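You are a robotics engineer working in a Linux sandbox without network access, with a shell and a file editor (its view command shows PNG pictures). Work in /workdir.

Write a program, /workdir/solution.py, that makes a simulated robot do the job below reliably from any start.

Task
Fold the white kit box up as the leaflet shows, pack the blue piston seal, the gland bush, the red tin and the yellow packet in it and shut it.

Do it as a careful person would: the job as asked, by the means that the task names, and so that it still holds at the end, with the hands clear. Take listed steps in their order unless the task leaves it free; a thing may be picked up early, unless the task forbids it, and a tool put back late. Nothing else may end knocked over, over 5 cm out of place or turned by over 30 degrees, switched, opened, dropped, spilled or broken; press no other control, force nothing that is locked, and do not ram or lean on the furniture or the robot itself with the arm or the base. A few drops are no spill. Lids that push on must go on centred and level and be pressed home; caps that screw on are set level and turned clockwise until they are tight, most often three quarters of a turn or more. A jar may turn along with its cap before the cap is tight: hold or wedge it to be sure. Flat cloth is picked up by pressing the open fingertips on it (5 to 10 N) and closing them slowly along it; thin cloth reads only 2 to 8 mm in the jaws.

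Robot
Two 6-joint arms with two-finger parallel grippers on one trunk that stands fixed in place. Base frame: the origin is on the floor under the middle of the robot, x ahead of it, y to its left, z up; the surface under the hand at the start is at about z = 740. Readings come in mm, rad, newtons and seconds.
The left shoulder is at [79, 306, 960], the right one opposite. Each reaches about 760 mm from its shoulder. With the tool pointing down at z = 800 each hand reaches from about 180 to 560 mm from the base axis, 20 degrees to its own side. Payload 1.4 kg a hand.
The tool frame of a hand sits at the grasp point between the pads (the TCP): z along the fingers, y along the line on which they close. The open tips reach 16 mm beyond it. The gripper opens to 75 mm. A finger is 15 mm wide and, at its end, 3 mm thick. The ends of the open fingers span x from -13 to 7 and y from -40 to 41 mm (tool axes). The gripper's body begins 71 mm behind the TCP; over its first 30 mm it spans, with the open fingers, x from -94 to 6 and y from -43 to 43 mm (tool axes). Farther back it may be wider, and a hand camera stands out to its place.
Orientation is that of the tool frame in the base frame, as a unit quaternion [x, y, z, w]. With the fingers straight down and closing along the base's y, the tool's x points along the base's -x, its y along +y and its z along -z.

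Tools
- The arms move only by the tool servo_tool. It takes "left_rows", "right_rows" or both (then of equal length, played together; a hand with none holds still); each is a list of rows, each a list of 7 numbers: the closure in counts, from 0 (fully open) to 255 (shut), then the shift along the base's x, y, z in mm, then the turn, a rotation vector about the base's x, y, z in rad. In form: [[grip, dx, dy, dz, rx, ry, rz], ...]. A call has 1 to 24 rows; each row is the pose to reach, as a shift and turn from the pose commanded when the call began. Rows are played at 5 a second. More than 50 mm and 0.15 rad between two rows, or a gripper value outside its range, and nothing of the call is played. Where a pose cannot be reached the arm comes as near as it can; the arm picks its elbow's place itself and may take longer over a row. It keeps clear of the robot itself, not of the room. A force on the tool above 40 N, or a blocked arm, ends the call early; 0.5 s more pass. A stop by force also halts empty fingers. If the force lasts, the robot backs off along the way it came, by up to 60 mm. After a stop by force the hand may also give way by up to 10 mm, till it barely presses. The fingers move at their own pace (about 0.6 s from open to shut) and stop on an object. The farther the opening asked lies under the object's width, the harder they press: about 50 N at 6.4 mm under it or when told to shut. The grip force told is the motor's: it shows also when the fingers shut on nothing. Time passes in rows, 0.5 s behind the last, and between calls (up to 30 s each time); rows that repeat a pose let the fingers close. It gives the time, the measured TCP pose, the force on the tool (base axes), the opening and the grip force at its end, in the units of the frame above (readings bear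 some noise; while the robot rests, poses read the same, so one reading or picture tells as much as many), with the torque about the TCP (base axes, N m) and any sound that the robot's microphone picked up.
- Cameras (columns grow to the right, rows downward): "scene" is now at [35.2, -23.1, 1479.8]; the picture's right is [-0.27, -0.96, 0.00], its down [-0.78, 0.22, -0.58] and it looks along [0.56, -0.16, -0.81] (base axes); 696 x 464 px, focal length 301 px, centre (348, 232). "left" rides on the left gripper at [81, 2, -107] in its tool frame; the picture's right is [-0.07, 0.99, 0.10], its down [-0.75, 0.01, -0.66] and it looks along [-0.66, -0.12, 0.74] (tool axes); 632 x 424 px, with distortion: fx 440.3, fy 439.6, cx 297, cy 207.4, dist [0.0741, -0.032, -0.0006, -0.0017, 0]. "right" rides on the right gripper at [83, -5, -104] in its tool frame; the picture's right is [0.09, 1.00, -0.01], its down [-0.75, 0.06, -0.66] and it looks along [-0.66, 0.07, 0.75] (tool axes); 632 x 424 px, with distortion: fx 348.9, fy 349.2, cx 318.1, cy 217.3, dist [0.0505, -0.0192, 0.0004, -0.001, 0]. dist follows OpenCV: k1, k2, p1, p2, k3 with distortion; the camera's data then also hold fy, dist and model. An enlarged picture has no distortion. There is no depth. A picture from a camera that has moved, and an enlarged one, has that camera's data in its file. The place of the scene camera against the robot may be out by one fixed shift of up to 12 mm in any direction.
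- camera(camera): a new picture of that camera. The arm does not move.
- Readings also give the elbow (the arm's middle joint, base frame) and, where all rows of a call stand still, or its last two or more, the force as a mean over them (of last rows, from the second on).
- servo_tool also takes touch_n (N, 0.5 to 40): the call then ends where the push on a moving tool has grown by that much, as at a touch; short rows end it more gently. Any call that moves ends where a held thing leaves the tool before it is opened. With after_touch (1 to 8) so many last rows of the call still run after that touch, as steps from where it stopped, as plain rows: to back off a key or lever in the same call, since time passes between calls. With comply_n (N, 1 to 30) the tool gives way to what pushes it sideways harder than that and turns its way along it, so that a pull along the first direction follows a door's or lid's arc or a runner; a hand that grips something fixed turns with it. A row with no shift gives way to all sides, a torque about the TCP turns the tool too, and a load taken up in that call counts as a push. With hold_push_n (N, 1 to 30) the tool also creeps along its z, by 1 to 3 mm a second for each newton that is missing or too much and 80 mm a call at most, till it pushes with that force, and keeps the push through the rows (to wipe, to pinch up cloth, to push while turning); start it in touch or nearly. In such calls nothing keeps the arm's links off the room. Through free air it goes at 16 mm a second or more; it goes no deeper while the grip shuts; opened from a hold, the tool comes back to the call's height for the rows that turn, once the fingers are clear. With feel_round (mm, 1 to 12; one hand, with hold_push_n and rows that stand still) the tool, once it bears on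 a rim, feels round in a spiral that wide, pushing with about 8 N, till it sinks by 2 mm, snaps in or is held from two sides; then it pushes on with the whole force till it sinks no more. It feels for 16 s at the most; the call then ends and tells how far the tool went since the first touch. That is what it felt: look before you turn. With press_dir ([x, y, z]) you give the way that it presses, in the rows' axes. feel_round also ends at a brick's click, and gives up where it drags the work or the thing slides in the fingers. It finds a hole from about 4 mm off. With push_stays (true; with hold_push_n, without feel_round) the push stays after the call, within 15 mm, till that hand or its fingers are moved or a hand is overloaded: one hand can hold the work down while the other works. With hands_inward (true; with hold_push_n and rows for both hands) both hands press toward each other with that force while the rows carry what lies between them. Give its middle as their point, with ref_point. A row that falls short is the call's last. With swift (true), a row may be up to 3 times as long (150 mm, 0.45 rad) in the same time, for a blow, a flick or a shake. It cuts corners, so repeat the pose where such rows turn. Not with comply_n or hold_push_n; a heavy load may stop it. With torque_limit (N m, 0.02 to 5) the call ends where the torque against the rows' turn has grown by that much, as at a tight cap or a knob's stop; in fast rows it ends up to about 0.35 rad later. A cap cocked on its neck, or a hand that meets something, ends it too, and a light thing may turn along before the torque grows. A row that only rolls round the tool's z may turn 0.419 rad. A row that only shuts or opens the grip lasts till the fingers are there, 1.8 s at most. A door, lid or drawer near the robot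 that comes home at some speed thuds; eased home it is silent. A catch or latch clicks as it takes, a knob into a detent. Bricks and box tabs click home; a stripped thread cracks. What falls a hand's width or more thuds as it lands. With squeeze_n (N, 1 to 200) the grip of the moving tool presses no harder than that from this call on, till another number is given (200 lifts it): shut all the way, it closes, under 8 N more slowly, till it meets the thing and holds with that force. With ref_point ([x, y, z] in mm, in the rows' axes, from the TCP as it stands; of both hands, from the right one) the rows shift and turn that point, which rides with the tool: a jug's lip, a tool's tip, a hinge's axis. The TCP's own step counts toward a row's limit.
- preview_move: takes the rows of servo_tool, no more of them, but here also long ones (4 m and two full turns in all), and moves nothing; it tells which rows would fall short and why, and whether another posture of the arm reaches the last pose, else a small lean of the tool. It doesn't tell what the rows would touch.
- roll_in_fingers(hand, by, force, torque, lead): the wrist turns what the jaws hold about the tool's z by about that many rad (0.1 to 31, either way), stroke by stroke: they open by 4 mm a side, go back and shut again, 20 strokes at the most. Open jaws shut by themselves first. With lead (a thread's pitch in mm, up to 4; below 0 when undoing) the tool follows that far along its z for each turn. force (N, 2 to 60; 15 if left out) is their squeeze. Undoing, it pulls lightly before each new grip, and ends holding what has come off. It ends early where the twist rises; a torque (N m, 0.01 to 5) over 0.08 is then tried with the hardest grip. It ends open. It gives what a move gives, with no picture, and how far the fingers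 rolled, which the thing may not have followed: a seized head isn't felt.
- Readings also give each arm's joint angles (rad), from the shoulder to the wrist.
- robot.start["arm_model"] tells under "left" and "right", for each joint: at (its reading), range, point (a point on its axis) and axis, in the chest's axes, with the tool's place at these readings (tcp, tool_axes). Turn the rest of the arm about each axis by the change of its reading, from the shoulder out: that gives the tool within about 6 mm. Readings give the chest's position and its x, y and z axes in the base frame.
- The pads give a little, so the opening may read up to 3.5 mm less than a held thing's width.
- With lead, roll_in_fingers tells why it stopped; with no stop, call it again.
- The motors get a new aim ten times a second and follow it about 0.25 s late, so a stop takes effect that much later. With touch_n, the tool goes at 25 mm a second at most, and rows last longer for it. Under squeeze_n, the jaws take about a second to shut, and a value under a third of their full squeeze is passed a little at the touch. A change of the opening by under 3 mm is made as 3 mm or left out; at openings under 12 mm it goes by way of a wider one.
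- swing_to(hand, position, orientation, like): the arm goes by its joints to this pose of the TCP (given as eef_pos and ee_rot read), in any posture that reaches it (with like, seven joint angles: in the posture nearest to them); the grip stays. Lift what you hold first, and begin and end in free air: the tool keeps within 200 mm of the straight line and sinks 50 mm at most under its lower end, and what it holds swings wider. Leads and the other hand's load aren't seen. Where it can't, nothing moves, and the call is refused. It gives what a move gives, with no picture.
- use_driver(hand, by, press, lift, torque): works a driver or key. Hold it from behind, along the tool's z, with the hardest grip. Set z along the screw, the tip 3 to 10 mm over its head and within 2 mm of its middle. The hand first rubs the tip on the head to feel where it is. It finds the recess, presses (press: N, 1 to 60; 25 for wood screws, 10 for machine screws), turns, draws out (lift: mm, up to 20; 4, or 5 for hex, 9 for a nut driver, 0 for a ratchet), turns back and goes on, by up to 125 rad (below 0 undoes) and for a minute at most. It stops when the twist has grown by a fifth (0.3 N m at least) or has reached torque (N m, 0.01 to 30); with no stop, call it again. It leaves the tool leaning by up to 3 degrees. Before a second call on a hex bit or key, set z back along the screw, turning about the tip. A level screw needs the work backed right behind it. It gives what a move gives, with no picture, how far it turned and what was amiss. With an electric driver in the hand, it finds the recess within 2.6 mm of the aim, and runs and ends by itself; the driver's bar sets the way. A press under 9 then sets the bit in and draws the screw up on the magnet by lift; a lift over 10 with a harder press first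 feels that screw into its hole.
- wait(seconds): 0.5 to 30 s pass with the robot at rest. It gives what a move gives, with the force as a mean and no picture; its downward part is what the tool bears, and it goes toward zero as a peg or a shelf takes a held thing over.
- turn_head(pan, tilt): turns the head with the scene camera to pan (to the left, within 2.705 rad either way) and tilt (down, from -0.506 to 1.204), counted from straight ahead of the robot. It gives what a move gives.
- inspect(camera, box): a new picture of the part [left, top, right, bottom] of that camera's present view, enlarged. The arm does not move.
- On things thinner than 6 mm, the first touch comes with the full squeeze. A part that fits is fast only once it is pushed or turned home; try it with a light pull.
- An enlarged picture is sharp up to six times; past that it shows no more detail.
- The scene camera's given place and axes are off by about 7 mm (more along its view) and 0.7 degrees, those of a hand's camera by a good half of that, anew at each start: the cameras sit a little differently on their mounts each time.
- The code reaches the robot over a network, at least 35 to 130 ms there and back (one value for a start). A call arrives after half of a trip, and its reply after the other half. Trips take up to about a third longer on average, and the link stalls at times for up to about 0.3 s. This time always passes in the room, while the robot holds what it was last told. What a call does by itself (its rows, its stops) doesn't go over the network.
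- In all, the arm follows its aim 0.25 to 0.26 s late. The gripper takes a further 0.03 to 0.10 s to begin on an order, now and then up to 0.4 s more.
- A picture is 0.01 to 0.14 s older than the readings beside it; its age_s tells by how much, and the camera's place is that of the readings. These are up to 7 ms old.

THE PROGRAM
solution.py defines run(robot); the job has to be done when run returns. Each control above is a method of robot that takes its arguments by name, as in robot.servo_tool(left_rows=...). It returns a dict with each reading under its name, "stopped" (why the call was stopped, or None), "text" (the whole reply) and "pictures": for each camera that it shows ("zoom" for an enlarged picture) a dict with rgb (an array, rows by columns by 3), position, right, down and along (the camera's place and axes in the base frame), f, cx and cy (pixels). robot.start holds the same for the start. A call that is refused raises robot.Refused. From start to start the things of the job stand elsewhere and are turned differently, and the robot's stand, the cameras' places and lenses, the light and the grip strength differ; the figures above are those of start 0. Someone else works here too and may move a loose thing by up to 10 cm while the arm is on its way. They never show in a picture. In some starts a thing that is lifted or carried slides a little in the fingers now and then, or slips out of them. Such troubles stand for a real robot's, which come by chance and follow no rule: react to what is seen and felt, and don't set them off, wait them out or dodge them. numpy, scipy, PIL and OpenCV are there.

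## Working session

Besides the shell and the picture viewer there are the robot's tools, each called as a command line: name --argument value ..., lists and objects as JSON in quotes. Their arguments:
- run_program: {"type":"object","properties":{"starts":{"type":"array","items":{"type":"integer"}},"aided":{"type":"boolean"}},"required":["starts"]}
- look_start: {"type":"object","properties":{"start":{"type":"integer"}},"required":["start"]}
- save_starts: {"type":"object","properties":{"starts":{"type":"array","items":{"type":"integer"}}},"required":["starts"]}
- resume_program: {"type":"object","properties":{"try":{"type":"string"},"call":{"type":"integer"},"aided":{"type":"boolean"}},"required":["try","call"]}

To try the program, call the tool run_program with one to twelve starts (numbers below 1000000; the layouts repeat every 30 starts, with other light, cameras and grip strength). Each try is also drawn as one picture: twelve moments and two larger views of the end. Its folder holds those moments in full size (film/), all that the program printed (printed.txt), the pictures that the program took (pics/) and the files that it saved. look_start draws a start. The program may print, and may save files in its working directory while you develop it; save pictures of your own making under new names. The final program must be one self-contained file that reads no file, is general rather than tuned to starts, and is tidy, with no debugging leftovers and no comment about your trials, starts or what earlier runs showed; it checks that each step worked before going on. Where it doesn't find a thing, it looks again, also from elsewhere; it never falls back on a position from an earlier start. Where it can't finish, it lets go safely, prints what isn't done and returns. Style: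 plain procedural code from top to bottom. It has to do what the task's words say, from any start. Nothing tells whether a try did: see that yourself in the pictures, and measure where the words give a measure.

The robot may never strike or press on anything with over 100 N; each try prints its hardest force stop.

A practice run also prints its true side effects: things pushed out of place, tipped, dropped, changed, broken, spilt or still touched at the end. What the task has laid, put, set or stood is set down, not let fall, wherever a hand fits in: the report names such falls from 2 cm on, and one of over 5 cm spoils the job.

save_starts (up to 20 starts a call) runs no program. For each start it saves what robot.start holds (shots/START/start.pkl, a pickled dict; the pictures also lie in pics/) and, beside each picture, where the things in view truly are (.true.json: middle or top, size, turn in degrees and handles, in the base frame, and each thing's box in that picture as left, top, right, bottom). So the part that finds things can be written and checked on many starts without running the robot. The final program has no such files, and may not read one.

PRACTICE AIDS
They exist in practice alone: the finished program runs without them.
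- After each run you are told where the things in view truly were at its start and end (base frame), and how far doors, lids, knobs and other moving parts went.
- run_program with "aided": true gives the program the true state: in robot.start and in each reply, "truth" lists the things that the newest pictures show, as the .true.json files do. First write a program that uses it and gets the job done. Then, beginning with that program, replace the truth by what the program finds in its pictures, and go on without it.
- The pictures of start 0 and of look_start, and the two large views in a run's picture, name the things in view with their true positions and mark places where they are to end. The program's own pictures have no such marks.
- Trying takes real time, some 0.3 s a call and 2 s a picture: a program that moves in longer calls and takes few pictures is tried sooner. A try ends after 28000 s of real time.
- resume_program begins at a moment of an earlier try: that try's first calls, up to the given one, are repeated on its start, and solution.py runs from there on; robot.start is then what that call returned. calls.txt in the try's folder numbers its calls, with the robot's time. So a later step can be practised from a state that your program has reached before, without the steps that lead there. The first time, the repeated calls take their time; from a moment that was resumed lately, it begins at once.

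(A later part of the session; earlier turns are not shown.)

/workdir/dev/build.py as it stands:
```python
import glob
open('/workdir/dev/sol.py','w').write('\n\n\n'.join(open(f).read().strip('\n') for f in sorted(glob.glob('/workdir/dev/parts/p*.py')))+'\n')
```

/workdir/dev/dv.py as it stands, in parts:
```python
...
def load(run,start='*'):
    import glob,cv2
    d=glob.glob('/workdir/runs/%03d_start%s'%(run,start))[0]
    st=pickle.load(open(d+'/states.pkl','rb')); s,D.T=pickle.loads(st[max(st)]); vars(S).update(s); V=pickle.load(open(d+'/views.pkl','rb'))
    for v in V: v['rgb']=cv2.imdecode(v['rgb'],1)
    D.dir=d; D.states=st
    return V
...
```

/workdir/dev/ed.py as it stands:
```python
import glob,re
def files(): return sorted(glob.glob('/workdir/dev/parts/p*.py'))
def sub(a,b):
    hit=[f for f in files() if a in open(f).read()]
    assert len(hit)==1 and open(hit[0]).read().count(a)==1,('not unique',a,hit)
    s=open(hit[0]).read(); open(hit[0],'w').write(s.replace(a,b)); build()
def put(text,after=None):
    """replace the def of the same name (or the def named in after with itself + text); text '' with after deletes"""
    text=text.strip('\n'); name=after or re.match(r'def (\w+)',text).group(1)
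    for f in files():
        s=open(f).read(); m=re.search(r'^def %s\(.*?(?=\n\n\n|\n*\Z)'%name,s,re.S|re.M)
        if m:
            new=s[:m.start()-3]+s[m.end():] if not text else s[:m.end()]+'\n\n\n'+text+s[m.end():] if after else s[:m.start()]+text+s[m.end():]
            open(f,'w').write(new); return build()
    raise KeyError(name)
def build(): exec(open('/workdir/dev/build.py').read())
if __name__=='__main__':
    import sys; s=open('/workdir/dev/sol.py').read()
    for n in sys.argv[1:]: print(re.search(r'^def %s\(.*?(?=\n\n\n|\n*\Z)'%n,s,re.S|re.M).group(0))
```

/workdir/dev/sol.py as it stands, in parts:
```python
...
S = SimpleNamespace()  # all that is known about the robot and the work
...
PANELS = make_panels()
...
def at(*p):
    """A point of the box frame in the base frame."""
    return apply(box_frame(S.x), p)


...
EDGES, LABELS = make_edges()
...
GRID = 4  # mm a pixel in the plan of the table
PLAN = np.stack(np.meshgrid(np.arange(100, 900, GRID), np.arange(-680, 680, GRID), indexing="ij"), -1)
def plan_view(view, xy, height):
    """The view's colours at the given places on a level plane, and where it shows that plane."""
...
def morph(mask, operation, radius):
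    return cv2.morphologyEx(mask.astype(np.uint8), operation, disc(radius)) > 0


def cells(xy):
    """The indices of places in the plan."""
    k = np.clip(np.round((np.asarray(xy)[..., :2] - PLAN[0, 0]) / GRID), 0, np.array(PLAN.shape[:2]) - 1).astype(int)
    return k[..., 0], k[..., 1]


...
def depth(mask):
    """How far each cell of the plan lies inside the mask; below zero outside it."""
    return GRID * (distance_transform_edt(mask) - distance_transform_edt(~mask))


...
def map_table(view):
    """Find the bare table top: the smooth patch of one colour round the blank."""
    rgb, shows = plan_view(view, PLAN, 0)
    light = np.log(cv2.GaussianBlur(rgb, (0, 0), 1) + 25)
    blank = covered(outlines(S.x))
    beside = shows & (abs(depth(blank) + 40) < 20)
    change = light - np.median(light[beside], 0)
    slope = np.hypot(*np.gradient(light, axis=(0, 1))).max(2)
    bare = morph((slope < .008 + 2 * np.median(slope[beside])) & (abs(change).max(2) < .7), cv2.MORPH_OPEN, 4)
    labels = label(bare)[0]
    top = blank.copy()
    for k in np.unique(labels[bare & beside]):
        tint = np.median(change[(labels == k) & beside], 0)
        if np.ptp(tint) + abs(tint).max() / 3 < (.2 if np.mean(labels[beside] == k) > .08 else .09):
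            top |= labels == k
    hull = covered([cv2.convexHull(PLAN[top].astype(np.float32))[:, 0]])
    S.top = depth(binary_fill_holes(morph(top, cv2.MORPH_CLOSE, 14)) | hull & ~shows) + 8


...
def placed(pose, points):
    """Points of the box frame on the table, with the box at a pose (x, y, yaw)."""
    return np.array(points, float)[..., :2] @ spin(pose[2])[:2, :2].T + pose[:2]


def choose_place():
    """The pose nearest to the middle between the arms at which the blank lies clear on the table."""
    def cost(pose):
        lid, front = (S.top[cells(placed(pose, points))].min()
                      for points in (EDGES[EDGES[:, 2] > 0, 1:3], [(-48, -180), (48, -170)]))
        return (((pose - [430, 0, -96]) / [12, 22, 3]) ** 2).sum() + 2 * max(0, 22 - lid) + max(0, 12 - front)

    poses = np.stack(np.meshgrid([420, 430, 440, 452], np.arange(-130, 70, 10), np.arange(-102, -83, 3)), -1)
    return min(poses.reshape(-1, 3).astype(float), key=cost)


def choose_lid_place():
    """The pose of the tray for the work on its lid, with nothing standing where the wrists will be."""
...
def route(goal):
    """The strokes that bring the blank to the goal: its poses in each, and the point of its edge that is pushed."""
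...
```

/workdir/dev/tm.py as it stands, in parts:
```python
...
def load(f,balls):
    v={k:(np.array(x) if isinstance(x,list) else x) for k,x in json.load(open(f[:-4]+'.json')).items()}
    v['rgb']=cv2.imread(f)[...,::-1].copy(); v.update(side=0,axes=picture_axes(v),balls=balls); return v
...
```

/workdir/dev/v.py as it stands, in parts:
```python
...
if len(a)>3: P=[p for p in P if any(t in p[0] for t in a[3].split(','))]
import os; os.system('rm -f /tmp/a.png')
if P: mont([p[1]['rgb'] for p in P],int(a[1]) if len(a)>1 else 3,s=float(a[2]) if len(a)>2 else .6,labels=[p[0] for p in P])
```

```bash
cd /workdir && ls runs/115_start153; for d in runs/1[01]*_start*; do [ -f $d/log.txt ] && echo -n "$(basename $d):$(grep -c 'lift_front' $d/log.txt) "; done; echo; head -60 runs/115_start153/log.txt | cut -c1-220
```

```text
calls.txt
film
film.png
hist.pkl
log.txt
looks.pkl
pics
printed.txt
solution.py
states.pkl
views.pkl
100_start65:0 101_start65:0 103_start101:1 103_start109:0 104_start109:0 105_start109:0 106_start101:0 107_start65:0 109_start101:0 110_start101:0 111_start109:0 115_start153:5 
5 blank 0.94 [ 416.7  -78.5 -111.1]
6 place [ 420. -110.  -96.] [('y', [-9.0, -3.0], 18.0), ('b', [-8.0, -1.0], 18.0), ('r', [-8.0, -2.0], 18.0), ('g', [-15.0, -1.0], 18.0)]
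29 close r [10.6 -5. ] [90.0, 18.0]
43 pick t35 [428, -78, -111, 0]  | r e[ 0  0 -1] F[0 0 1] g45
59 put [ 316.  -324.   144.6   18. ] [ 307. -310.   45.]
73 close y [ 16.9 -12.5] [180.0, 18.0]
89 pick t69 [428, -78, -111, 0]  | l e[-1 -3 -2] F[0 0 1] g41
109 put [424.  172.  160.6  18. ] [415. 186. 161.]
119 close g [ 22.  -20.6] [145.49, 18.0]
PRINT advance_blank: the gland bush is not in the jaws
147 blank 0.96 [ 426.4  -82.3 -111.3]
148 place [ 420. -110.  -96.] [('y', [2.0, -6.0], 18.0), ('b', [1.0, -4.0], 18.0), ('r', [1.0, -5.0], 18.0), ('g', [-4.0, -4.0], 18.0)]
153 close g [ 11.7 -15.6] [147.09, 18.0]
167 pick t137 [428, -78, -111, 0]  | l e[2 3 1] F[ 0 -1  0] g39
191 put [420.  276.  176.2  18. ] [382. 289. -12.]
203 slide -90 [ 415.3 -128.   -96. ]
205 blank 0.95 [ 418.2 -134.1 -101.4]
215 slide -90 [ 415.7 -150.6  -96. ]
217 blank 0.95 [ 417.1 -139.9 -100. ]
229 slide None [ 420. -110. -100.]
231 blank 0.97 [ 422.  -103.  -100.8]
241 slide -90 [ 419.8 -117.7  -96. ]
243 blank 0.94 [ 420.6 -109.   -99.4]
243 make_room t211 [-1.4 -4.  -0.4  7.7]
281 calibrate t246 [-3.2 -4.2 -1.3 -5.1]
284 look t251 0.94 [-3.5 -4.6 -1.2]
LIFT 10 8 9 13 23 26 9
304 look t264 0.94 [-3.6 -4.6 -1.3] L9/9
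LIFT 12 11 17 22 27 32 40
324 look t276 0.94 [-3.7 -4.8 -1.3] L16/16
356 look t296 0.90 [-3.7 -4.8 -1.4] L88/87 LF-39/-38 LB-38/-38
361 look t307 0.95 [-3.9 -4.3 -1.3]
LIFT 10 4 7 12 15 24 10
381 look t319 0.95 [-3.9 -4.5 -1.3] R10/10
LIFT 12 11 16 27 35 45
399 look t330 0.92 [-3.8 -4.6 -1.3] R36/37
435 look t353 0.86 [-3.7 -3.9 -1.4] R91/91 RF-39/-39 RB-38/-39
438 look t359 0.90 [-3.6 -4.4 -1.4]
458 look t386 0.82 [-4.1 -5.  -1.2] R91/90 RF93/90 RB89/90
463 look t396 0.81 [-3.9 -4.1 -1.2]
483 look t423 0.84 [-4.  -4.9 -1.2] L89/88 LF92/90 LB90/90
486 look t430 0.84 [-4.1 -4.6 -1.2]
LIFT 11 0/-0/0 0/-0/0 0/-0/0 0/-0/0 0/-0/0 4/2/2 1/-0/-0
512 look t448 0.72 [-3.7 -4.8 -1.3] F0/1 T-1/0
LIFT 12 0/-0/0 0/-0/0 0/-0/0 0/-0/0 2/1/1 0/1/1
534 look t463 0.75 [-3.8 -4.1 -0.5] F-1/0 T3/1
LIFT 13 0/-0/0 0/-0/0 0/-0/0 0/-0/0 0/-0/0 0/-0/0 0/-0/0 0/-0/0 0/-0/0
564 look t484 0.73 [-3.3 -4.3 -0.5] F-2/0 T0/0
LIFT 12 0/-0/0 0/-0/0 0/-0/0 0/-0/0 0/-0/0 0/-0/-0
586 look t499 0.74 [-2.5 -4.3 -0.5] F-2/0 T-1/0
STOP 604 stopped in row 1 (left hand): the arm was blocked; the commanded pose is now the measured one
PRINT lift_front: stopped in row 1 (left hand): the arm was blocked; the commanded pose is now the measured one
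618 look t522 0.79 [-3.  -5.  -0.7] F-2/0 T0/0
621 look t527 0.83 [-3.3 -4.8 -0.6]
STOP 637 stopped in row 1 (left hand): the arm was blocked; the commanded pose is now the measured one
PRINT lift_front: stopped in row 1 (left hand): the arm was blocked; the commanded pose is now the measured one
651 look t548 0.75 [-2.9 -4.5 -0.6] F-2/0 T0/0
654 look t552 0.80 [-2.9 -4.2 -0.5]
LIFT 11 0/-0/0 0/-0/0 0/-0/0 0/-0/0 0/-0/0 0/-0/0 0/-0/0 0/-0/0
680 look t568 0.73 [-3.  -4.1 -0.5] F-2/0 T-1/0
```

```bash
cd /workdir && cat > dev/edge.py <<'E'
import sys,glob,pickle,re,os; sys.path.insert(0,'/workdir/dev')
import sol,numpy as np
from sol import *
np.set_printoptions(precision=0,suppress=True)
rows=[]
for d in sorted(glob.glob('/workdir/runs/*_start*')):
    if int(os.path.basename(d)[:3])<60 or not os.path.exists(d+'/states.pkl'): continue
    L=open(d+'/log.txt').read().split('\n')
    if not any('make_room' in l for l in L): continue
    idx=[i for i,l in enumerate(L) if l.startswith('LIFT') and '/' in l]
    if not idx: continue
    n=[int(l.split()[0]) for l in L[:idx[0]] if ' look ' in l][-1]
    st=pickle.load(open(d+'/states.pkl','rb'))
    if n not in st: continue
    s,T=pickle.loads(st[n]); vars(S).update(s)
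    try:
        m=[float(S.top[cells(at(x,-167,0))]) for x in (-60,-14,60)]
        lid=S.top[cells(placed(S.x[:3],EDGES[EDGES[:,2]>0,1:3]))].min()
    except Exception as e: continue
    rows.append((m[1],os.path.basename(d),int(d.split('start')[1])%30,np.array(m),int(lid),S.place,S.x[:3],len(idx)))
for r in sorted(rows,key=lambda r:r[0]): print(*r[1:])
E
timeout 500 python3 dev/edge.py | head -70
```

```text
092_start54 24 [21. 12.  0.] 153 [452.  20. -93.] [453.  27. -91.] 3
096_start75 15 [24. 17. 32.] 24 [430. -10. -96.] [438.  -9. -92.] 2
085_start15 15 [28. 20. 33.] 16 [430.   0. -96.] [438.  -2. -93.] 2
083_start3 3 [21. 24. 28.] 20 [ 430. -120.  -93.] [ 432. -119.  -93.] 2
092_start73 13 [20. 26. 16.] 139 [430.   0. -96.] [431.   7. -92.] 1
115_start153 3 [16. 26. 16.] 28 [ 420. -110.  -96.] [ 418. -110. -100.] 13
084_start42 12 [30. 28. 24.] 80 [452.   0. -96.] [452.  -2. -99.] 2
096_start72 12 [24. 28. 24.] 77 [452.   0. -96.] [451.   3. -98.] 2
081_start0 0 [31. 28. 56.] 16 [ 420. -100.  -96.] [ 422. -104.  -93.] 3
083_start0 0 [33. 28. 59.] 16 [ 420. -100.  -96.] [ 422. -105.  -94.] 2
083_start12 12 [24. 28. 32.] 94 [452. -20. -90.] [453. -29. -93.] 2
096_start79 19 [32. 28. 24.] 12 [ 420. -130. -102.] [ 418. -135. -103.] 2
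085_start13 13 [26. 30. 26.] 116 [430.   0. -96.] [428.  49. -93.] 8
096_start62 2 [22. 30. 12.] 72 [452.   0. -96.] [451.  -5. -97.] 3
096_start68 8 [40. 30. 42.] 13 [ 420. -100.  -99.] [ 429. -102. -100.] 2
092_start63 3 [21. 31. 19.] 28 [ 440. -130.  -96.] [ 437. -127.  -99.] 5
092_start69 9 [51. 32. 40.] 146 [430.   0. -96.] [425.  -1. -99.] 1
084_start32 2 [28. 33. 14.] 76 [440.   0. -96.] [442.  -0. -98.] 2
084_start38 8 [40. 33. 22.] 24 [ 430.  -90. -102.] [ 436.  -98. -106.] 2
085_start41 11 [14. 37. 68.] 36 [ 420. -110. -102.] [ 422. -108. -106.] 1
085_start3 3 [26. 37. 24.] 33 [ 440. -110. -102.] [ 438. -121. -101.] 2
083_start2 2 [22. 38. 16.] 48 [440.   0. -90.] [441.  -1. -92.] 1
096_start71 11 [17. 38. 68.] 33 [ 430. -100. -102.] [ 432.  -96. -106.] 1
081_start2 2 [24. 40. 14.] 53 [440.   0. -90.] [442.  -3. -91.] 1
084_start3 3 [31. 40. 33.] 4 [ 440. -100.  -99.] [450. -97. -99.] 3
092_start58 28 [54. 41.  2.] 104 [452.  40. -99.] [ 458.   40. -100.] 1
085_start20 20 [28. 42. 44.] 36 [ 440. -110.  -99.] [ 448. -113. -102.] 2
083_start9 9 [47. 44. 48.] 136 [430.   0. -90.] [435.   1. -93.] 1
084_start30 0 [48. 45. 53.] 19 [ 420. -110.  -99.] [ 424. -117.  -98.] 1
085_start19 19 [52. 45. 38.] 16 [ 420. -130. -102.] [ 416. -133. -104.] 1
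096_start67 7 [53. 45. 56.] 100 [430.   0. -96.] [431.   6. -93.] 1
103_start101 11 [14. 47. 57.] 33 [ 430. -130. -102.] [ 418. -127. -103.] 1
083_start14 14 [65. 48. 52.] 112 [430.   0. -90.] [428.  -2. -91.] 1
103_start109 19 [52. 50. 40.] -13 [ 420. -130. -102.] [ 418. -129. -103.] 2
085_start17 17 [76. 52. 49.] 36 [430. -20. -99.] [423. -27. -99.] 2
092_start57 27 [65. 52. 53.] 125 [430.   0. -96.] [427.  10. -93.] 1
081_start14 14 [62. 52. 56.] 112 [430.   0. -90.] [429.  -6. -90.] 1
083_start1 1 [61. 52. 40.] 132 [430.   0. -90.] [430.   6. -93.] 2
084_start34 4 [65. 52. 36.] 185 [430.   0. -96.] [430.  -3. -94.] 1
096_start64 4 [65. 55. 40.] 193 [430.   0. -96.] [431.  -9. -92.] 1
081_start1 1 [60. 56. 41.] 136 [430.   0. -90.] [429.   3. -93.] 12
085_start14 14 [83. 60. 48.] 104 [430.   0. -96.] [431.  -1. -98.] 2
085_start6 6 [70. 60. 40.] 111 [430.   0. -96.] [429.   2. -95.] 2
084_start7 7 [66. 61. 76.] 93 [430.   0. -96.] [433.  12. -94.] 2
092_start74 14 [89. 61. 54.] 98 [430.   0. -96.] [429.  -1. -97.] 1
092_start56 26 [54. 64. 65.] 36 [430.   0. -96.] [432.   7. -93.] 2
083_start7 7 [62. 65. 84.] 72 [430.   0. -90.] [436.   8. -87.] 4
084_start14 14 [90. 65. 48.] 104 [430.   0. -96.] [ 433.    3. -100.] 1
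081_start7 7 [59. 65. 84.] 72 [430.   0. -90.] [434.  10. -87.] 11
084_start31 1 [79. 68. 46.] 166 [430.   0. -96.] [ 432.   -3. -100.] 2
096_start85 25 [76. 68. 64.] 25 [420. -40. -99.] [417. -44. -98.] 1
085_start21 21 [82. 69. 53.] 108 [430.   0. -96.] [431.   3. -96.] 2
083_start18 18 [76. 72. 72.] 2 [ 420. -130. -102.] [ 421. -124. -102.] 2
092_start59 29 [96. 72. 56.] 48 [430.   0. -96.] [428.  -3. -94.] 1
092_start78 18 [71. 72. 60.] 19 [ 420. -110. -102.] [ 429. -107. -104.] 1
081_start18 18 [72. 73. 72.] 12 [ 420. -130. -102.] [ 418. -126. -103.] 6
085_start25 25 [84. 76. 68.] 31 [420. -40. -96.] [416. -50. -98.] 2
096_start61 1 [94. 76. 64.] 138 [430.   0. -96.] [ 438.    5. -100.] 1
092_start53 23 [88. 80. 72.] 32 [430.   0. -96.] [430.   3. -96.] 2
084_start35 5 [60. 84. 73.] 86 [430.   0. -96.] [431.   3. -93.] 2
096_start65 5 [81. 87. 72.] 68 [430.   0. -96.] [439.  -0. -99.] 2
081_start10 10 [116. 101.  74.] 44 [430.   0. -90.] [433.  -2. -87.] 1
083_start10 10 [112. 101.  70.] 48 [430.   0. -90.] [430.  -2. -88.] 5
092_start52 22 [101. 108.  82.] 24 [430. -50. -99.] [428. -47. -99.] 1
084_start10 10 [124. 116.  67.] 72 [430.   0. -96.] [428.  -1. -96.] 1
085_start16 16 [128. 124. 116.] 28 [430. -10. -96.] [436. -10. -97.] 1
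096_start70 10 [145. 129. 112.] 86 [430.   0. -96.] [429.   1. -98.] 1
```

```bash
cd /workdir && sed -n 1,29p dev/sol.py; sed -n 676,692p dev/sol.py; sed -n 757,790p dev/sol.py; sed -n 866,875p dev/sol.py; sed -n 991,1016p dev/sol.py; cat > dev/topv.py <<'E'
import sys,glob,pickle,os; sys.path.insert(0,'/workdir/dev')
import sol,dv,numpy as np,cv2
from sol import *
ims=[]
for a in sys.argv[1:]:
    r,s=a.split('_'); V=dv.load(int(r),s)
    v=[v for v in V if v['side']==0 and v['f']<400][0]
    S.x=v.get('fit',[w for w in V if 'fit' in w][0]['fit']).copy()
    rgb,shows=plan_view(v,PLAN,0)
    im=cv2.resize(np.clip(rgb,0,255).astype(np.uint8)[...,::-1],None,fx=3,fy=3,interpolation=cv2.INTER_CUBIC)
    cs_,_=cv2.findContours((cv2.resize(S.top.astype(np.float32),None,fx=3,fy=3)>0).astype(np.uint8),cv2.RETR_LIST,cv2.CHAIN_APPROX_NONE)
    cv2.drawContours(im,cs_,-1,(0,255,0),1)
    for p in PANELS.values():
        P=(placed(S.place,p[3])-PLAN[0,0])/GRID*3+1
        cv2.polylines(im,[P[:,::-1].round().astype(np.int32)],True,(0,0,255),1)
    im=np.ascontiguousarray(im[::-1,::-1]); cv2.putText(im,a,(4,24),0,.8,(0,255,0),2); ims.append(im)
while len(ims)%2: ims.append(0*ims[0])
im=np.vstack([np.hstack(ims[i:i+2]) for i in range(0,len(ims),2)]); k=min(1,1900/im.shape[1])
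cv2.imwrite('/tmp/a.png',cv2.resize(im,None,fx=k,fy=k,interpolation=cv2.INTER_AREA))
E
timeout 300 python3 dev/topv.py 115_153 92_54 96_75 92_63
```

```text
"""Fold the flat kit box, pack the four parts in it and shut it.

Lengths are in mm, forces in N and fold angles in degrees. A hand is named by
its side s: -1 is left, +1 is right. The box frame has its origin under the
middle of the floor panel, x to the right, y toward the lid and z up.
"""
import re
from itertools import product
from types import SimpleNamespace

import cv2
import numpy as np
from scipy.ndimage import binary_fill_holes, distance_transform_edt, label, map_coordinates
from scipy.optimize import linear_sum_assignment, lsq_linear
from scipy.spatial.transform import Rotation

S = SimpleNamespace()  # all that is known about the robot and the work
HAND = {-1: "left", 1: "right"}
Z = np.array([0, 0, 1.0])
rad, deg, norm = np.radians, np.degrees, np.linalg.norm


class Stuck(Exception):
    """A step could not be done."""


# ---------------------------------------------------------------- geometry




GRID = 4  # mm a pixel in the plan of the table
PLAN = np.stack(np.meshgrid(np.arange(100, 900, GRID), np.arange(-680, 680, GRID), indexing="ij"), -1)


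def plan_view(view, xy, height):
    """The view's colours at the given places on a level plane, and where it shows that plane."""
    eye, R = camera_pose(view, S.x)
    P = np.concatenate([xy, np.full(xy.shape[:2] + (1,), S.x[TABLE] + height)], -1)
    u = project(view, eye, R, P).astype(np.float32)
    shows = in_picture(view, u, 1) & ((P - eye) @ R[:, 2] > 30)
    shows[shows] = ~hidden(view, eye, P[shows])
    return cv2.remap(view["rgb"].astype(np.float32), u[..., 0], u[..., 1], cv2.INTER_LINEAR), shows


def find_blank(view):
def see_blank():
    """Find the flat blank anywhere on the table."""
    for _ in range(3):
        S.overview = take(0)
        x, _, _ = refine([S.overview], find_blank(S.overview), loosen({0: 20, 1: 20, 2: 5}), (10, 7, 5))
        view = take(0, edge_points(x, S.overview["position"])[0])
        x, cov, share = refine([view], np.r_[x[:3], S.x[3:]], loosen({0: 20, 1: 20, 2: 5}), start=x)
        if share > .6:
            S.x, S.cov = x, cov
            return
        clear_view(-1, 1)
    raise Stuck("the flat box is not to be seen")


def survey():
    """Find the blank, and learn roughly from it how the arms and the cameras are off."""
    clear_view(-1, 1)
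    call("turn_head", pan=0, tilt=1.05)
    see_blank()
    map_table(S.overview)
    S.place = choose_place()
    S.lid_place = choose_lid_place()
    find_parts(PARTS)
    for x, y, height, lean in [(250, 380, 200, 10), (370, 330, 170, 0), (290, 190, 130, 0)]:
        paths = {}
        for s in HAND:
            d = at(0, 40, 0) - above(x, -s * y, 0)
            paths[s] = [(above(x, -s * y, height), upright(np.clip(bearing_of(d), -75, 75), lean))]
        move(paths)
        for s in HAND:
            if not steady(take(s)):
                see_blank()


    "yellow packet": ([48, .75, .21, 49, .93], [6, .3, .1, 5, .04]),
    "blue piston seal": ([-146, .7, .25, 47, .81], [8, .25, .35, 5, .025]),
    "red tin": ([5, 1.05, .09, 45, .81], [7, .3, .07, 5, .025]),
    "gland bush": ([28, .65, .62, 42, .8], [6, .25, .25, 4, .025]),
}
FLAT = 18  # the height of a part that lies flat
PACKET = "yellow packet"
ON_ANY_FACE = [47, .85, .18, 40, .88], [4, .4, .2, 18, .09]  # how the packet may look after a fall


def find_parts(names):
    """Look for parts on the table: from the head, then with the hands out of the way, then from the hands."""
    missing = set(names)
    lookouts = [(60, 220, 0), (15, 240, -105), (-15, 240, -105), (-30, 300, -20), (15, 230, 110), (30, 280, 30)]
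    for k, lookout in enumerate([None, None, *lookouts, None]):
        if lookout:
            bearing, reach, heading = lookout
            for s in HAND:
                travel(s, above(*shoulder(s), 230) + spin(-s * bearing)[:, 0] * reach, upright(-s * heading, -10), 75)
        elif k:
            clear_view(-1, 1)
        for s in HAND if lookout else [0]:
            for name, place in see_parts(take(s)).items():
                if name in missing and all(norm(place[:2] - S.parts[n][:2]) > 30 for n in set(names) - missing):
                    S.parts[name] = place
                    missing.remove(name)
        if not missing:
            return
    raise Stuck(f"the {' and the '.join(missing)} cannot be found")


# ---------------------------------------------------------------- moving the parts

CORNERS = np.array([(x, k * y, z) for k in (-1, 1)  # of the gripper's body and its camera, from the fingertips
                    for x, y, z in [(-94, 60, -80), (6, 60, -80), (115, 22, -121), (115, 22, -166), (7, 42, 0)]], float)
```

View /tmp/a.png

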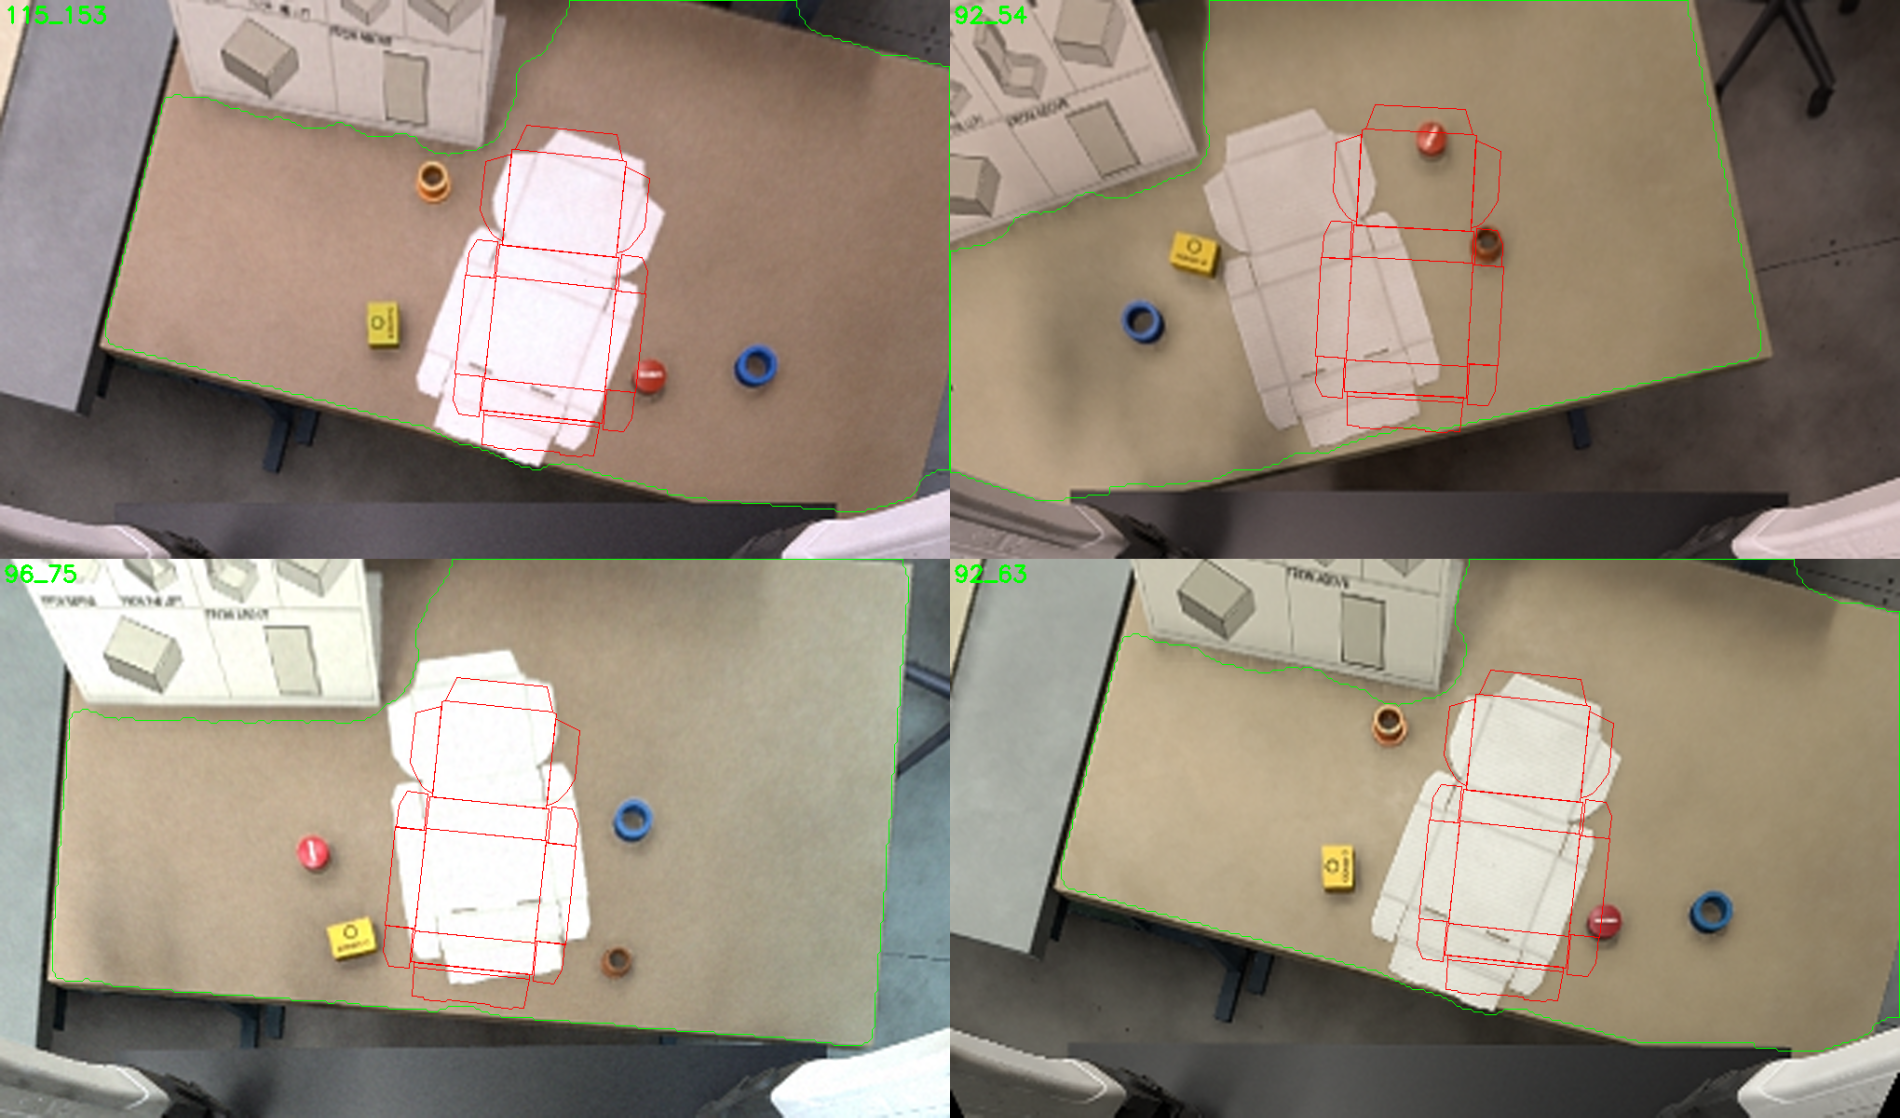

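```bash
cd /workdir && python3 dev/ed.py clear_view stand_back calibrate fit_box look travel rise; grep -n "S.top" dev/sol.py
```

```text
def clear_view(*hands):
    """Take the hands out to the sides."""
    move({s: rise(s, 170) + [(above(220, -s * 520, 220), upright(-s * 30))] for s in hands})
def stand_back(s):
    """Take a hand out of the other one's way."""
    aside = 265 + max(0, -s * S.lid_place[1])
    if -s * aim(s)[0][1] < aside:
        go(s, *rise(s, 90))
        travel(s, above(330, -s * (aside + 60), 120), upright(0))
def calibrate():
    """Look at the blank from the postures of the work to come, to learn exactly where the fingertips are."""
    park(-1, 1)
    for x, y, height, inward, ahead, camera in [
            (125, -90, 60, 10, 0, 125), (125, -110, 50, 22, 12, 90), (75, -40, 45, 31, 12, 25),
            (90, 70, 70, 48, 18, 0), (95, 130, 50, 30, 20, 0), (130, -20, 70, 0, 0, 0)]:
        R = {s: tool([-s * sn(inward), sn(ahead), -cs(inward)], [s * sn(camera), -cs(camera), 0]) for s in HAND}
        move({s: [(at(s * x, y, height), R[s], 75)] for s in HAND})
        for s in HAND:
            if not steady(take(s)):
                see_blank()
    for s in HAND:
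        feel_height(s)
def fit_box(changed, hands, rocks, shift, turn, step):
    """Seek the box near where it was, standing or rocked back, and tell whether the pictures bear it out."""
    spread, start, fits = np.r_[6, 6, 3, np.zeros(len(S.x) - 3)], S.x.copy(), []
    spread[ROCK:SCENE.start] = abs(start[ROCK:SCENE.start]) > 10
    for name, low, high in changed:
        start[FOLD[name]], spread[FOLD[name]] = (low + high) / 2, min(5, (high - low) / 8)
    P = edge_points(start, S.overview["position"])[0][(EDGES[:, 2] < 150) | (start[FOLD["back"]] > 10)]
    views = [take(0, np.vstack([P + d * (shift + 5) for d in np.vstack([np.eye(3), -np.eye(3)])]))]
    views += [take(s) for s in hands]
    for rock in rocks:
        start[ROCK], start[FOLD["back"]], spread[ROCK] = rock, rock or start[FOLD["back"]], rock > 0
        x = seek_pose(views, start, shift, turn, step)
        for reaches in [(6, 4, 3), (2.5, 2, 2)]:
            for fold in changed:
                x = seek_angle(views, x, *fold)
            x, _, share = refine(views, x, np.diag(spread ** 2), reaches, play=2)
        fits.append((share, x))
    share, x = max(fits, key=lambda fit: fit[0])
    x[UPRIGHT] = np.minimum(x[UPRIGHT], 93)
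    if share > .5:
        S.x = x
    return share > .5
def look(*changed, hands=()):
    """See how the box lies now, and tell whether the hands could stay where they were for that.

    For each fold that may have moved much, changed holds its name and its lowest and highest angle.
    """
    rocks = {S.x[ROCK], .88 * S.x[ROCK]}
    if fit_box(changed, hands, rocks, 24, 12, 4) or fit_box(changed, hands, rocks, 128, 32, 8):
        return True
    let_go()
    clear_view(-1, 1)
    if not fit_box(changed, (), {k * angle("back") * (angle("back") > 10) for k in (0, .88, 1)}, 160, 48, 8):
        raise Stuck("the box is not to be seen")
    return False
def travel(s, tip, R, opening=None, speed=45):
    """Swing a hand round its shoulder to a pose, keeping its height."""
    path, start, (goal, lean) = [], aim(s)[0], posture(s, tip, R)
    if lean > 30:
        raise Stuck(f"the {HAND[s]} hand cannot reach {tip.round()}")
    for u, q in zip(np.linspace(0, 1, 5)[1:], np.linspace(S.arm[s]["q"], goal, 5)[1:]):
        p, Q, _ = true_pose(s, q)
        p[2] = start[2] + (tip[2] - start[2]) * u
        while trunk_room(s, p, Q) < 0 and u < 1:
            p[0] += 10
        path.append((p, Q, opening))
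    go(s, *path, speed=speed)
def rise(s, height=75, opening=None):
    """Waypoints that take the push off and lift the hand."""
    tip, R = aim(s)
    return [(tip, R, opening), (np.r_[tip[:2], max(tip[2], S.x[TABLE] + height)], R)]
927:    S.top = depth(binary_fill_holes(morph(top, cv2.MORPH_CLOSE, 14)) | hull & ~shows) + 8
951:    bare = shows & (S.top[cells(xy)] > 15) & (from_box()[cells(xy)] > 20)
982:            odd = np.clip(-S.top[cells(centre)] / 40, 0, 1.5) + 1 - shows[mask].mean()
1063:    return np.minimum(S.top, from_box()) if angle("back") else S.top
1204:    lack = [2 * (50 - S.top), (80 - S.top) / 2, depth(needed) + 45, abs(norm(way, axis=2) - 335) - 85,
1205:            270 - PLAN[..., 0], (10 - S.top[cells(wrist)]) / 8, 120 + s * PLAN[..., 1]]
1241:        lid, front = (S.top[cells(placed(pose, points))].min()
1252:        room = S.top[cells([(565, y - 265), (565, y + 265)])]
1276:            lack = [(8 - S.top[cells(border)].min(1)) / 2, 30 - S.top[cells(tips)].min(1), stretch - 150,
1689:    lack = np.maximum([85 - from_box(), 2 * (40 - S.top), 270 - PLAN[..., 0]], 0).sum(0)
1717:    beside = max((at(s * 185, ahead, 48) for ahead in (-10, 10, 30)), key=lambda p: min(S.top[cells(p)], 30))
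```

```bash
cd /workdir/dev && cat > /tmp/e1.py <<'E'
from ed import *
sub('''    top = blank.copy()
''','''    top = np.zeros_like(bare)
''')
sub('''    S.top = depth(binary_fill_holes(morph(top, cv2.MORPH_CLOSE, 14)) | hull & ~shows) + 8
''','''    S.top = depth(hull & (binary_fill_holes(morph(top | blank, cv2.MORPH_CLOSE, 14)) | ~shows)) + 8
''')
sub('''"""Find the bare table top: the smooth patch of one colour round the blank."""''','''"""Find the bare table top: the smooth patch of one colour round the blank, which may overhang its edge."""''')
E
PYTHONPATH=. python3 /tmp/e1.py; cat > /tmp/cmp.py <<'E'
import sys,glob,pickle,os; sys.path.insert(0,'/workdir/dev')
import sol,good_112 as old,dv,numpy as np,cv2
np.set_printoptions(precision=0,suppress=True)
out=[]
for d in sorted(glob.glob('/workdir/runs/*_start*')):
    r=int(os.path.basename(d)[:3])
    if r not in (84,85,92,96,103,115) or not os.path.exists(d+'/states.pkl'): continue
    st=pickle.load(open(d+'/states.pkl','rb')); s,T=pickle.loads(st[min(st)])
    V=pickle.load(open(d+'/views.pkl','rb'))[:2]
    v=V[0]; v['rgb']=cv2.imdecode(v['rgb'],1)
    o=[]
    for m in (old,sol):
        vars(m.S).update(s); m.S.x=V[1]['fit'].copy(); m.map_table(v); p=m.choose_place(); m.S.place=p
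        o.append((p,m.choose_lid_place()[1],[(e and e[1],q[-1].round()) for q,e in m.route(p)]))
    mg=lambda p:int(sol.S.top[sol.cells(sol.placed(p,(-14,-167)))])
    n=int(d.split('start')[1])
    ch=str(o[0])!=str(o[1])
    out.append((n%30,n,mg(o[0][0]),mg(o[1][0]),*( [o[0][0],o[1][0],len(o[0][2]),len(o[1][2]),o[0][2][:1],o[1][2][:1]] if ch else [o[0][0]])))
for o in sorted(out,key=lambda o:o[:2]):
    if o[2]<36 or len(o)>5: print(*o)
E
timeout 550 python3 /tmp/cmp.py | sed 's/array//g'
```

```text
2 32 33 33 [440.   0. -96.]
2 62 28 28 [452.   0. -96.]
3 3 16 24 [ 440. -100.  -99.] [ 440. -110.  -96.] 2 2 [(-90, ([ 419., -111.,  -99.]))] [(None, ([ 449.,  -75., -111.]))]
3 3 20 28 [ 440. -110. -102.] [ 440. -130.  -96.] 2 2 [(-90, ([ 421., -102., -102.]))] [(None, ([ 449.,  -74., -111.]))]
3 63 20 28 [ 440. -130.  -96.] [ 452. -130. -102.] 2 2 [(-90, ([ 425., -131.,  -96.]))] [(None, ([ 456., -105., -111.]))]
3 153 16 25 [ 420. -110.  -96.] [ 430. -120.  -99.] 2 2 [(-90, ([ 406., -123.,  -96.]))] [(None, ([ 437.,  -78., -111.]))]
6 6 60 60 [430.   0. -96.] [430.   0. -96.] 3 3 [(None, ([362., 175., -68.]))] [(None, ([382., 195., -68.]))]
8 38 22 22 [ 430.  -90. -102.]
8 68 16 16 [ 420. -100.  -99.]
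10 10 80 80 [430.   0. -96.] [430.   0. -96.] 2 3 [(210, ([330.,  50., -96.]))] [(None, ([370.,  19., -87.]))]
10 70 96 96 [430.   0. -96.] [430.   0. -96.] 2 3 [(210, ([319.,  61., -96.]))] [(None, ([360.,  31., -86.]))]
12 42 28 28 [452.   0. -96.]
12 72 28 28 [452.   0. -96.]
13 13 32 32 [430.   0. -96.]
13 73 28 28 [430.   0. -96.]
15 15 12 12 [430.   0. -96.]
15 75 4 4 [430. -10. -96.]
19 79 28 28 [ 420. -130. -102.]
20 20 32 32 [ 440. -110.  -99.]
21 21 65 65 [430.   0. -96.] [430.   0. -96.] 2 3 [(-90, ([374.,  98., -96.]))] [(None, ([395.,  18., -83.]))]
24 54 4 4 [452.  20. -93.]
26 56 56 56 [430.   0. -96.] [430.   0. -96.] 2 2 [(-90, ([365.,  44., -96.]))] [(None, ([429., -57., -76.]))]
28 58 32 32 [452.  40. -99.]
```

```bash
cd /workdir/dev && cat > /tmp/e2.py <<'E'
from ed import *
sub('''    S.top = depth(hull & (binary_fill_holes(morph(top | blank, cv2.MORPH_CLOSE, 14)) | ~shows)) + 8
''','''    S.top = depth(binary_fill_holes(morph(top | blank, cv2.MORPH_CLOSE, 14)) | hull & ~shows) + 8
    S.from_edge = depth(hull) + 8
''')
put('''def front_room(pose):
    """How much table is left before the flat front panels, for the fingertip that lifts them."""
    return S.from_edge[cells(placed(pose, (-14, -167)))]
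''',after='placed')
put('''def choose_place():
    """The pose nearest to the middle between the arms at which the blank lies clear on the table."""
    def cost(pose):
        lid_room = S.top[cells(placed(pose, EDGES[EDGES[:, 2] > 0, 1:3]))].min()
        return ((((pose - [430, 0, -96]) / [12, 22, 3]) ** 2).sum()
                + 2 * max(0, 22 - lid_room) + max(0, 30 - front_room(pose)))

    poses = np.stack(np.meshgrid([420, 430, 440, 452], np.arange(-130, 70, 10), np.arange(-102, -83, 3)), -1)
    return min(poses.reshape(-1, 3).astype(float), key=cost)
''')
E
PYTHONPATH=. python3 /tmp/e2.py; sed -i 's/mg=lambda p:.*/mg=lambda p:int(sol.front_room(p))/' /tmp/cmp.py; timeout 550 python3 /tmp/cmp.py | sed 's/array//g'
```

```text
2 32 33 33 [440.   0. -96.]
2 62 32 32 [452.   0. -96.]
3 3 16 24 [ 440. -100.  -99.] [ 440. -110.  -96.] 2 2 [(-90, ([ 419., -111.,  -99.]))] [(-90, ([ 418., -120.,  -96.]))]
3 3 20 36 [ 440. -110. -102.] [ 452. -120. -102.] 2 2 [(-90, ([ 421., -102., -102.]))] [(-90, ([ 421., -102., -102.]))]
3 63 20 28 [ 440. -130.  -96.] [ 452. -130. -102.] 2 2 [(-90, ([ 425., -131.,  -96.]))] [(-90, ([ 427., -113., -102.]))]
3 153 16 36 [ 420. -110.  -96.] [ 440. -120. -102.] 2 2 [(-90, ([ 406., -123.,  -96.]))] [(210, ([ 419.,  -69., -102.]))]
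8 38 28 28 [ 430.  -90. -102.] [ 430.  -80. -102.] 2 2 [(-90, ([ 408., -198., -102.]))] [(-90, ([ 408., -198., -102.]))]
8 68 34 34 [ 420. -100.  -99.]
11 41 60 40 [ 420. -120. -102.] [420. -60. -90.] 1 2 [(-90, ([ 415., -122., -102.]))] [(-90, ([ 411., -159.,  -90.]))]
11 41 53 29 [ 420. -110. -102.] [420. -50. -93.] 2 2 [(-90, ([ 415., -122., -102.]))] [(-90, ([ 412., -149.,  -93.]))]
11 71 56 43 [ 430. -100. -102.] [ 420.  -90. -102.] 1 2 [(-90, ([ 423., -107., -102.]))] [(-90, ([ 423., -107., -102.]))]
11 101 63 31 [ 430. -130. -102.] [420. -60. -90.] 1 2 [(-90, ([ 420., -132., -102.]))] [(-90, ([ 416., -169.,  -90.]))]
12 42 32 32 [452.   0. -96.]
12 72 32 32 [452.   0. -96.]
13 73 28 29 [430.   0. -96.] [430.  10. -96.] 1 1 [(None, ([430.,   0., -95.]))] [(None, ([430.,  10., -95.]))]
15 15 24 36 [430.   0. -96.] [440. -10. -96.] 2 2 [(-90, ([458.,  10., -96.]))] [(-90, ([458.,  10., -96.]))]
15 75 24 34 [430. -10. -96.] [440.   0. -96.] 2 2 [(-90, ([462.,  16., -96.]))] [(-90, ([462.,  16., -96.]))]
19 79 32 32 [ 420. -130. -102.]
20 20 33 33 [ 440. -110.  -99.] [ 440. -100. -102.] 2 2 [(-90, ([457., -85., -99.]))] [(-90, ([ 459.,  -76., -102.]))]
21 21 68 68 [430.   0. -96.] [430.   0. -96.] 2 3 [(-90, ([374.,  98., -96.]))] [(None, ([395.,  18., -83.]))]
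24 54 20 31 [452.  20. -93.] [452.  40. -96.] 2 2 [(-90, ([431., 197., -93.]))] [(-90, ([431., 207., -96.]))]
26 56 56 56 [430.   0. -96.] [430.   0. -96.] 2 2 [(-90, ([365.,  44., -96.]))] [(None, ([429., -57., -76.]))]
28 58 36 31 [452.  40. -99.] [452.  20. -96.] 3 3 [(None, ([ 506.,   41., -120.]))] [(None, ([ 506.,   21., -120.]))]
```

```bash
cd /workdir/dev && cat > /tmp/ev.py <<'E'
import sys,glob,pickle,os; sys.path.insert(0,'/workdir/dev')
import sol,dv,numpy as np,cv2
from sol import *
ims=[]
for a in sys.argv[1:]:
    r,n=a.split('_'); d='/workdir/runs/%03d_start%s'%(int(r),n)
    st=pickle.load(open(d+'/states.pkl','rb')); s,T=pickle.loads(st[min(st)]); vars(S).update(s)
    V=pickle.load(open(d+'/views.pkl','rb'))
    v=V[0]; v['rgb']=cv2.imdecode(v['rgb'],1); S.x=V[1]['fit'].copy(); map_table(v)
    z=[w for w in V if w['side']==0 and w['n']<=min(st) and 'fit' in w][-1]; z['rgb']=cv2.imdecode(z['rgb'],1); S.x=z['fit'].copy()
    g=np.stack(np.meshgrid(np.arange(-100,100,.5),np.arange(-140,-230,-.5)),-1)
    rgb,_=plan_view(z,placed(S.x[:3],g),0); im=np.ascontiguousarray(np.clip(rgb,0,255).astype(np.uint8)[...,::-1])
    m=front_room(S.x[:3])
    for k in range(0,60,10): cv2.line(im,(168,54+2*k),(176,54+2*k),(255,0,0),1)
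    cv2.circle(im,(172,int(54+2*m)),3,(0,0,255),-1)
    cv2.putText(im,'%s room %d top %d'%(a,m,S.top[cells(placed(S.x[:3],(-14,-167)))]),(4,174),0,.6,(0,255,0),2); ims.append(im)
while len(ims)%4: ims.append(0*ims[0])
cv2.imwrite('/tmp/a.png',np.vstack([np.hstack(ims[i:i+4]) for i in range(0,len(ims),4)]))
E
timeout 500 python3 /tmp/ev.py 115_153 92_63 85_3 84_3 92_54 96_75 85_15 92_73 84_42 96_72 96_79 96_62 96_68 84_38 84_32 85_41 85_20 92_58 96_71 84_30
```

```text
(no output)
```

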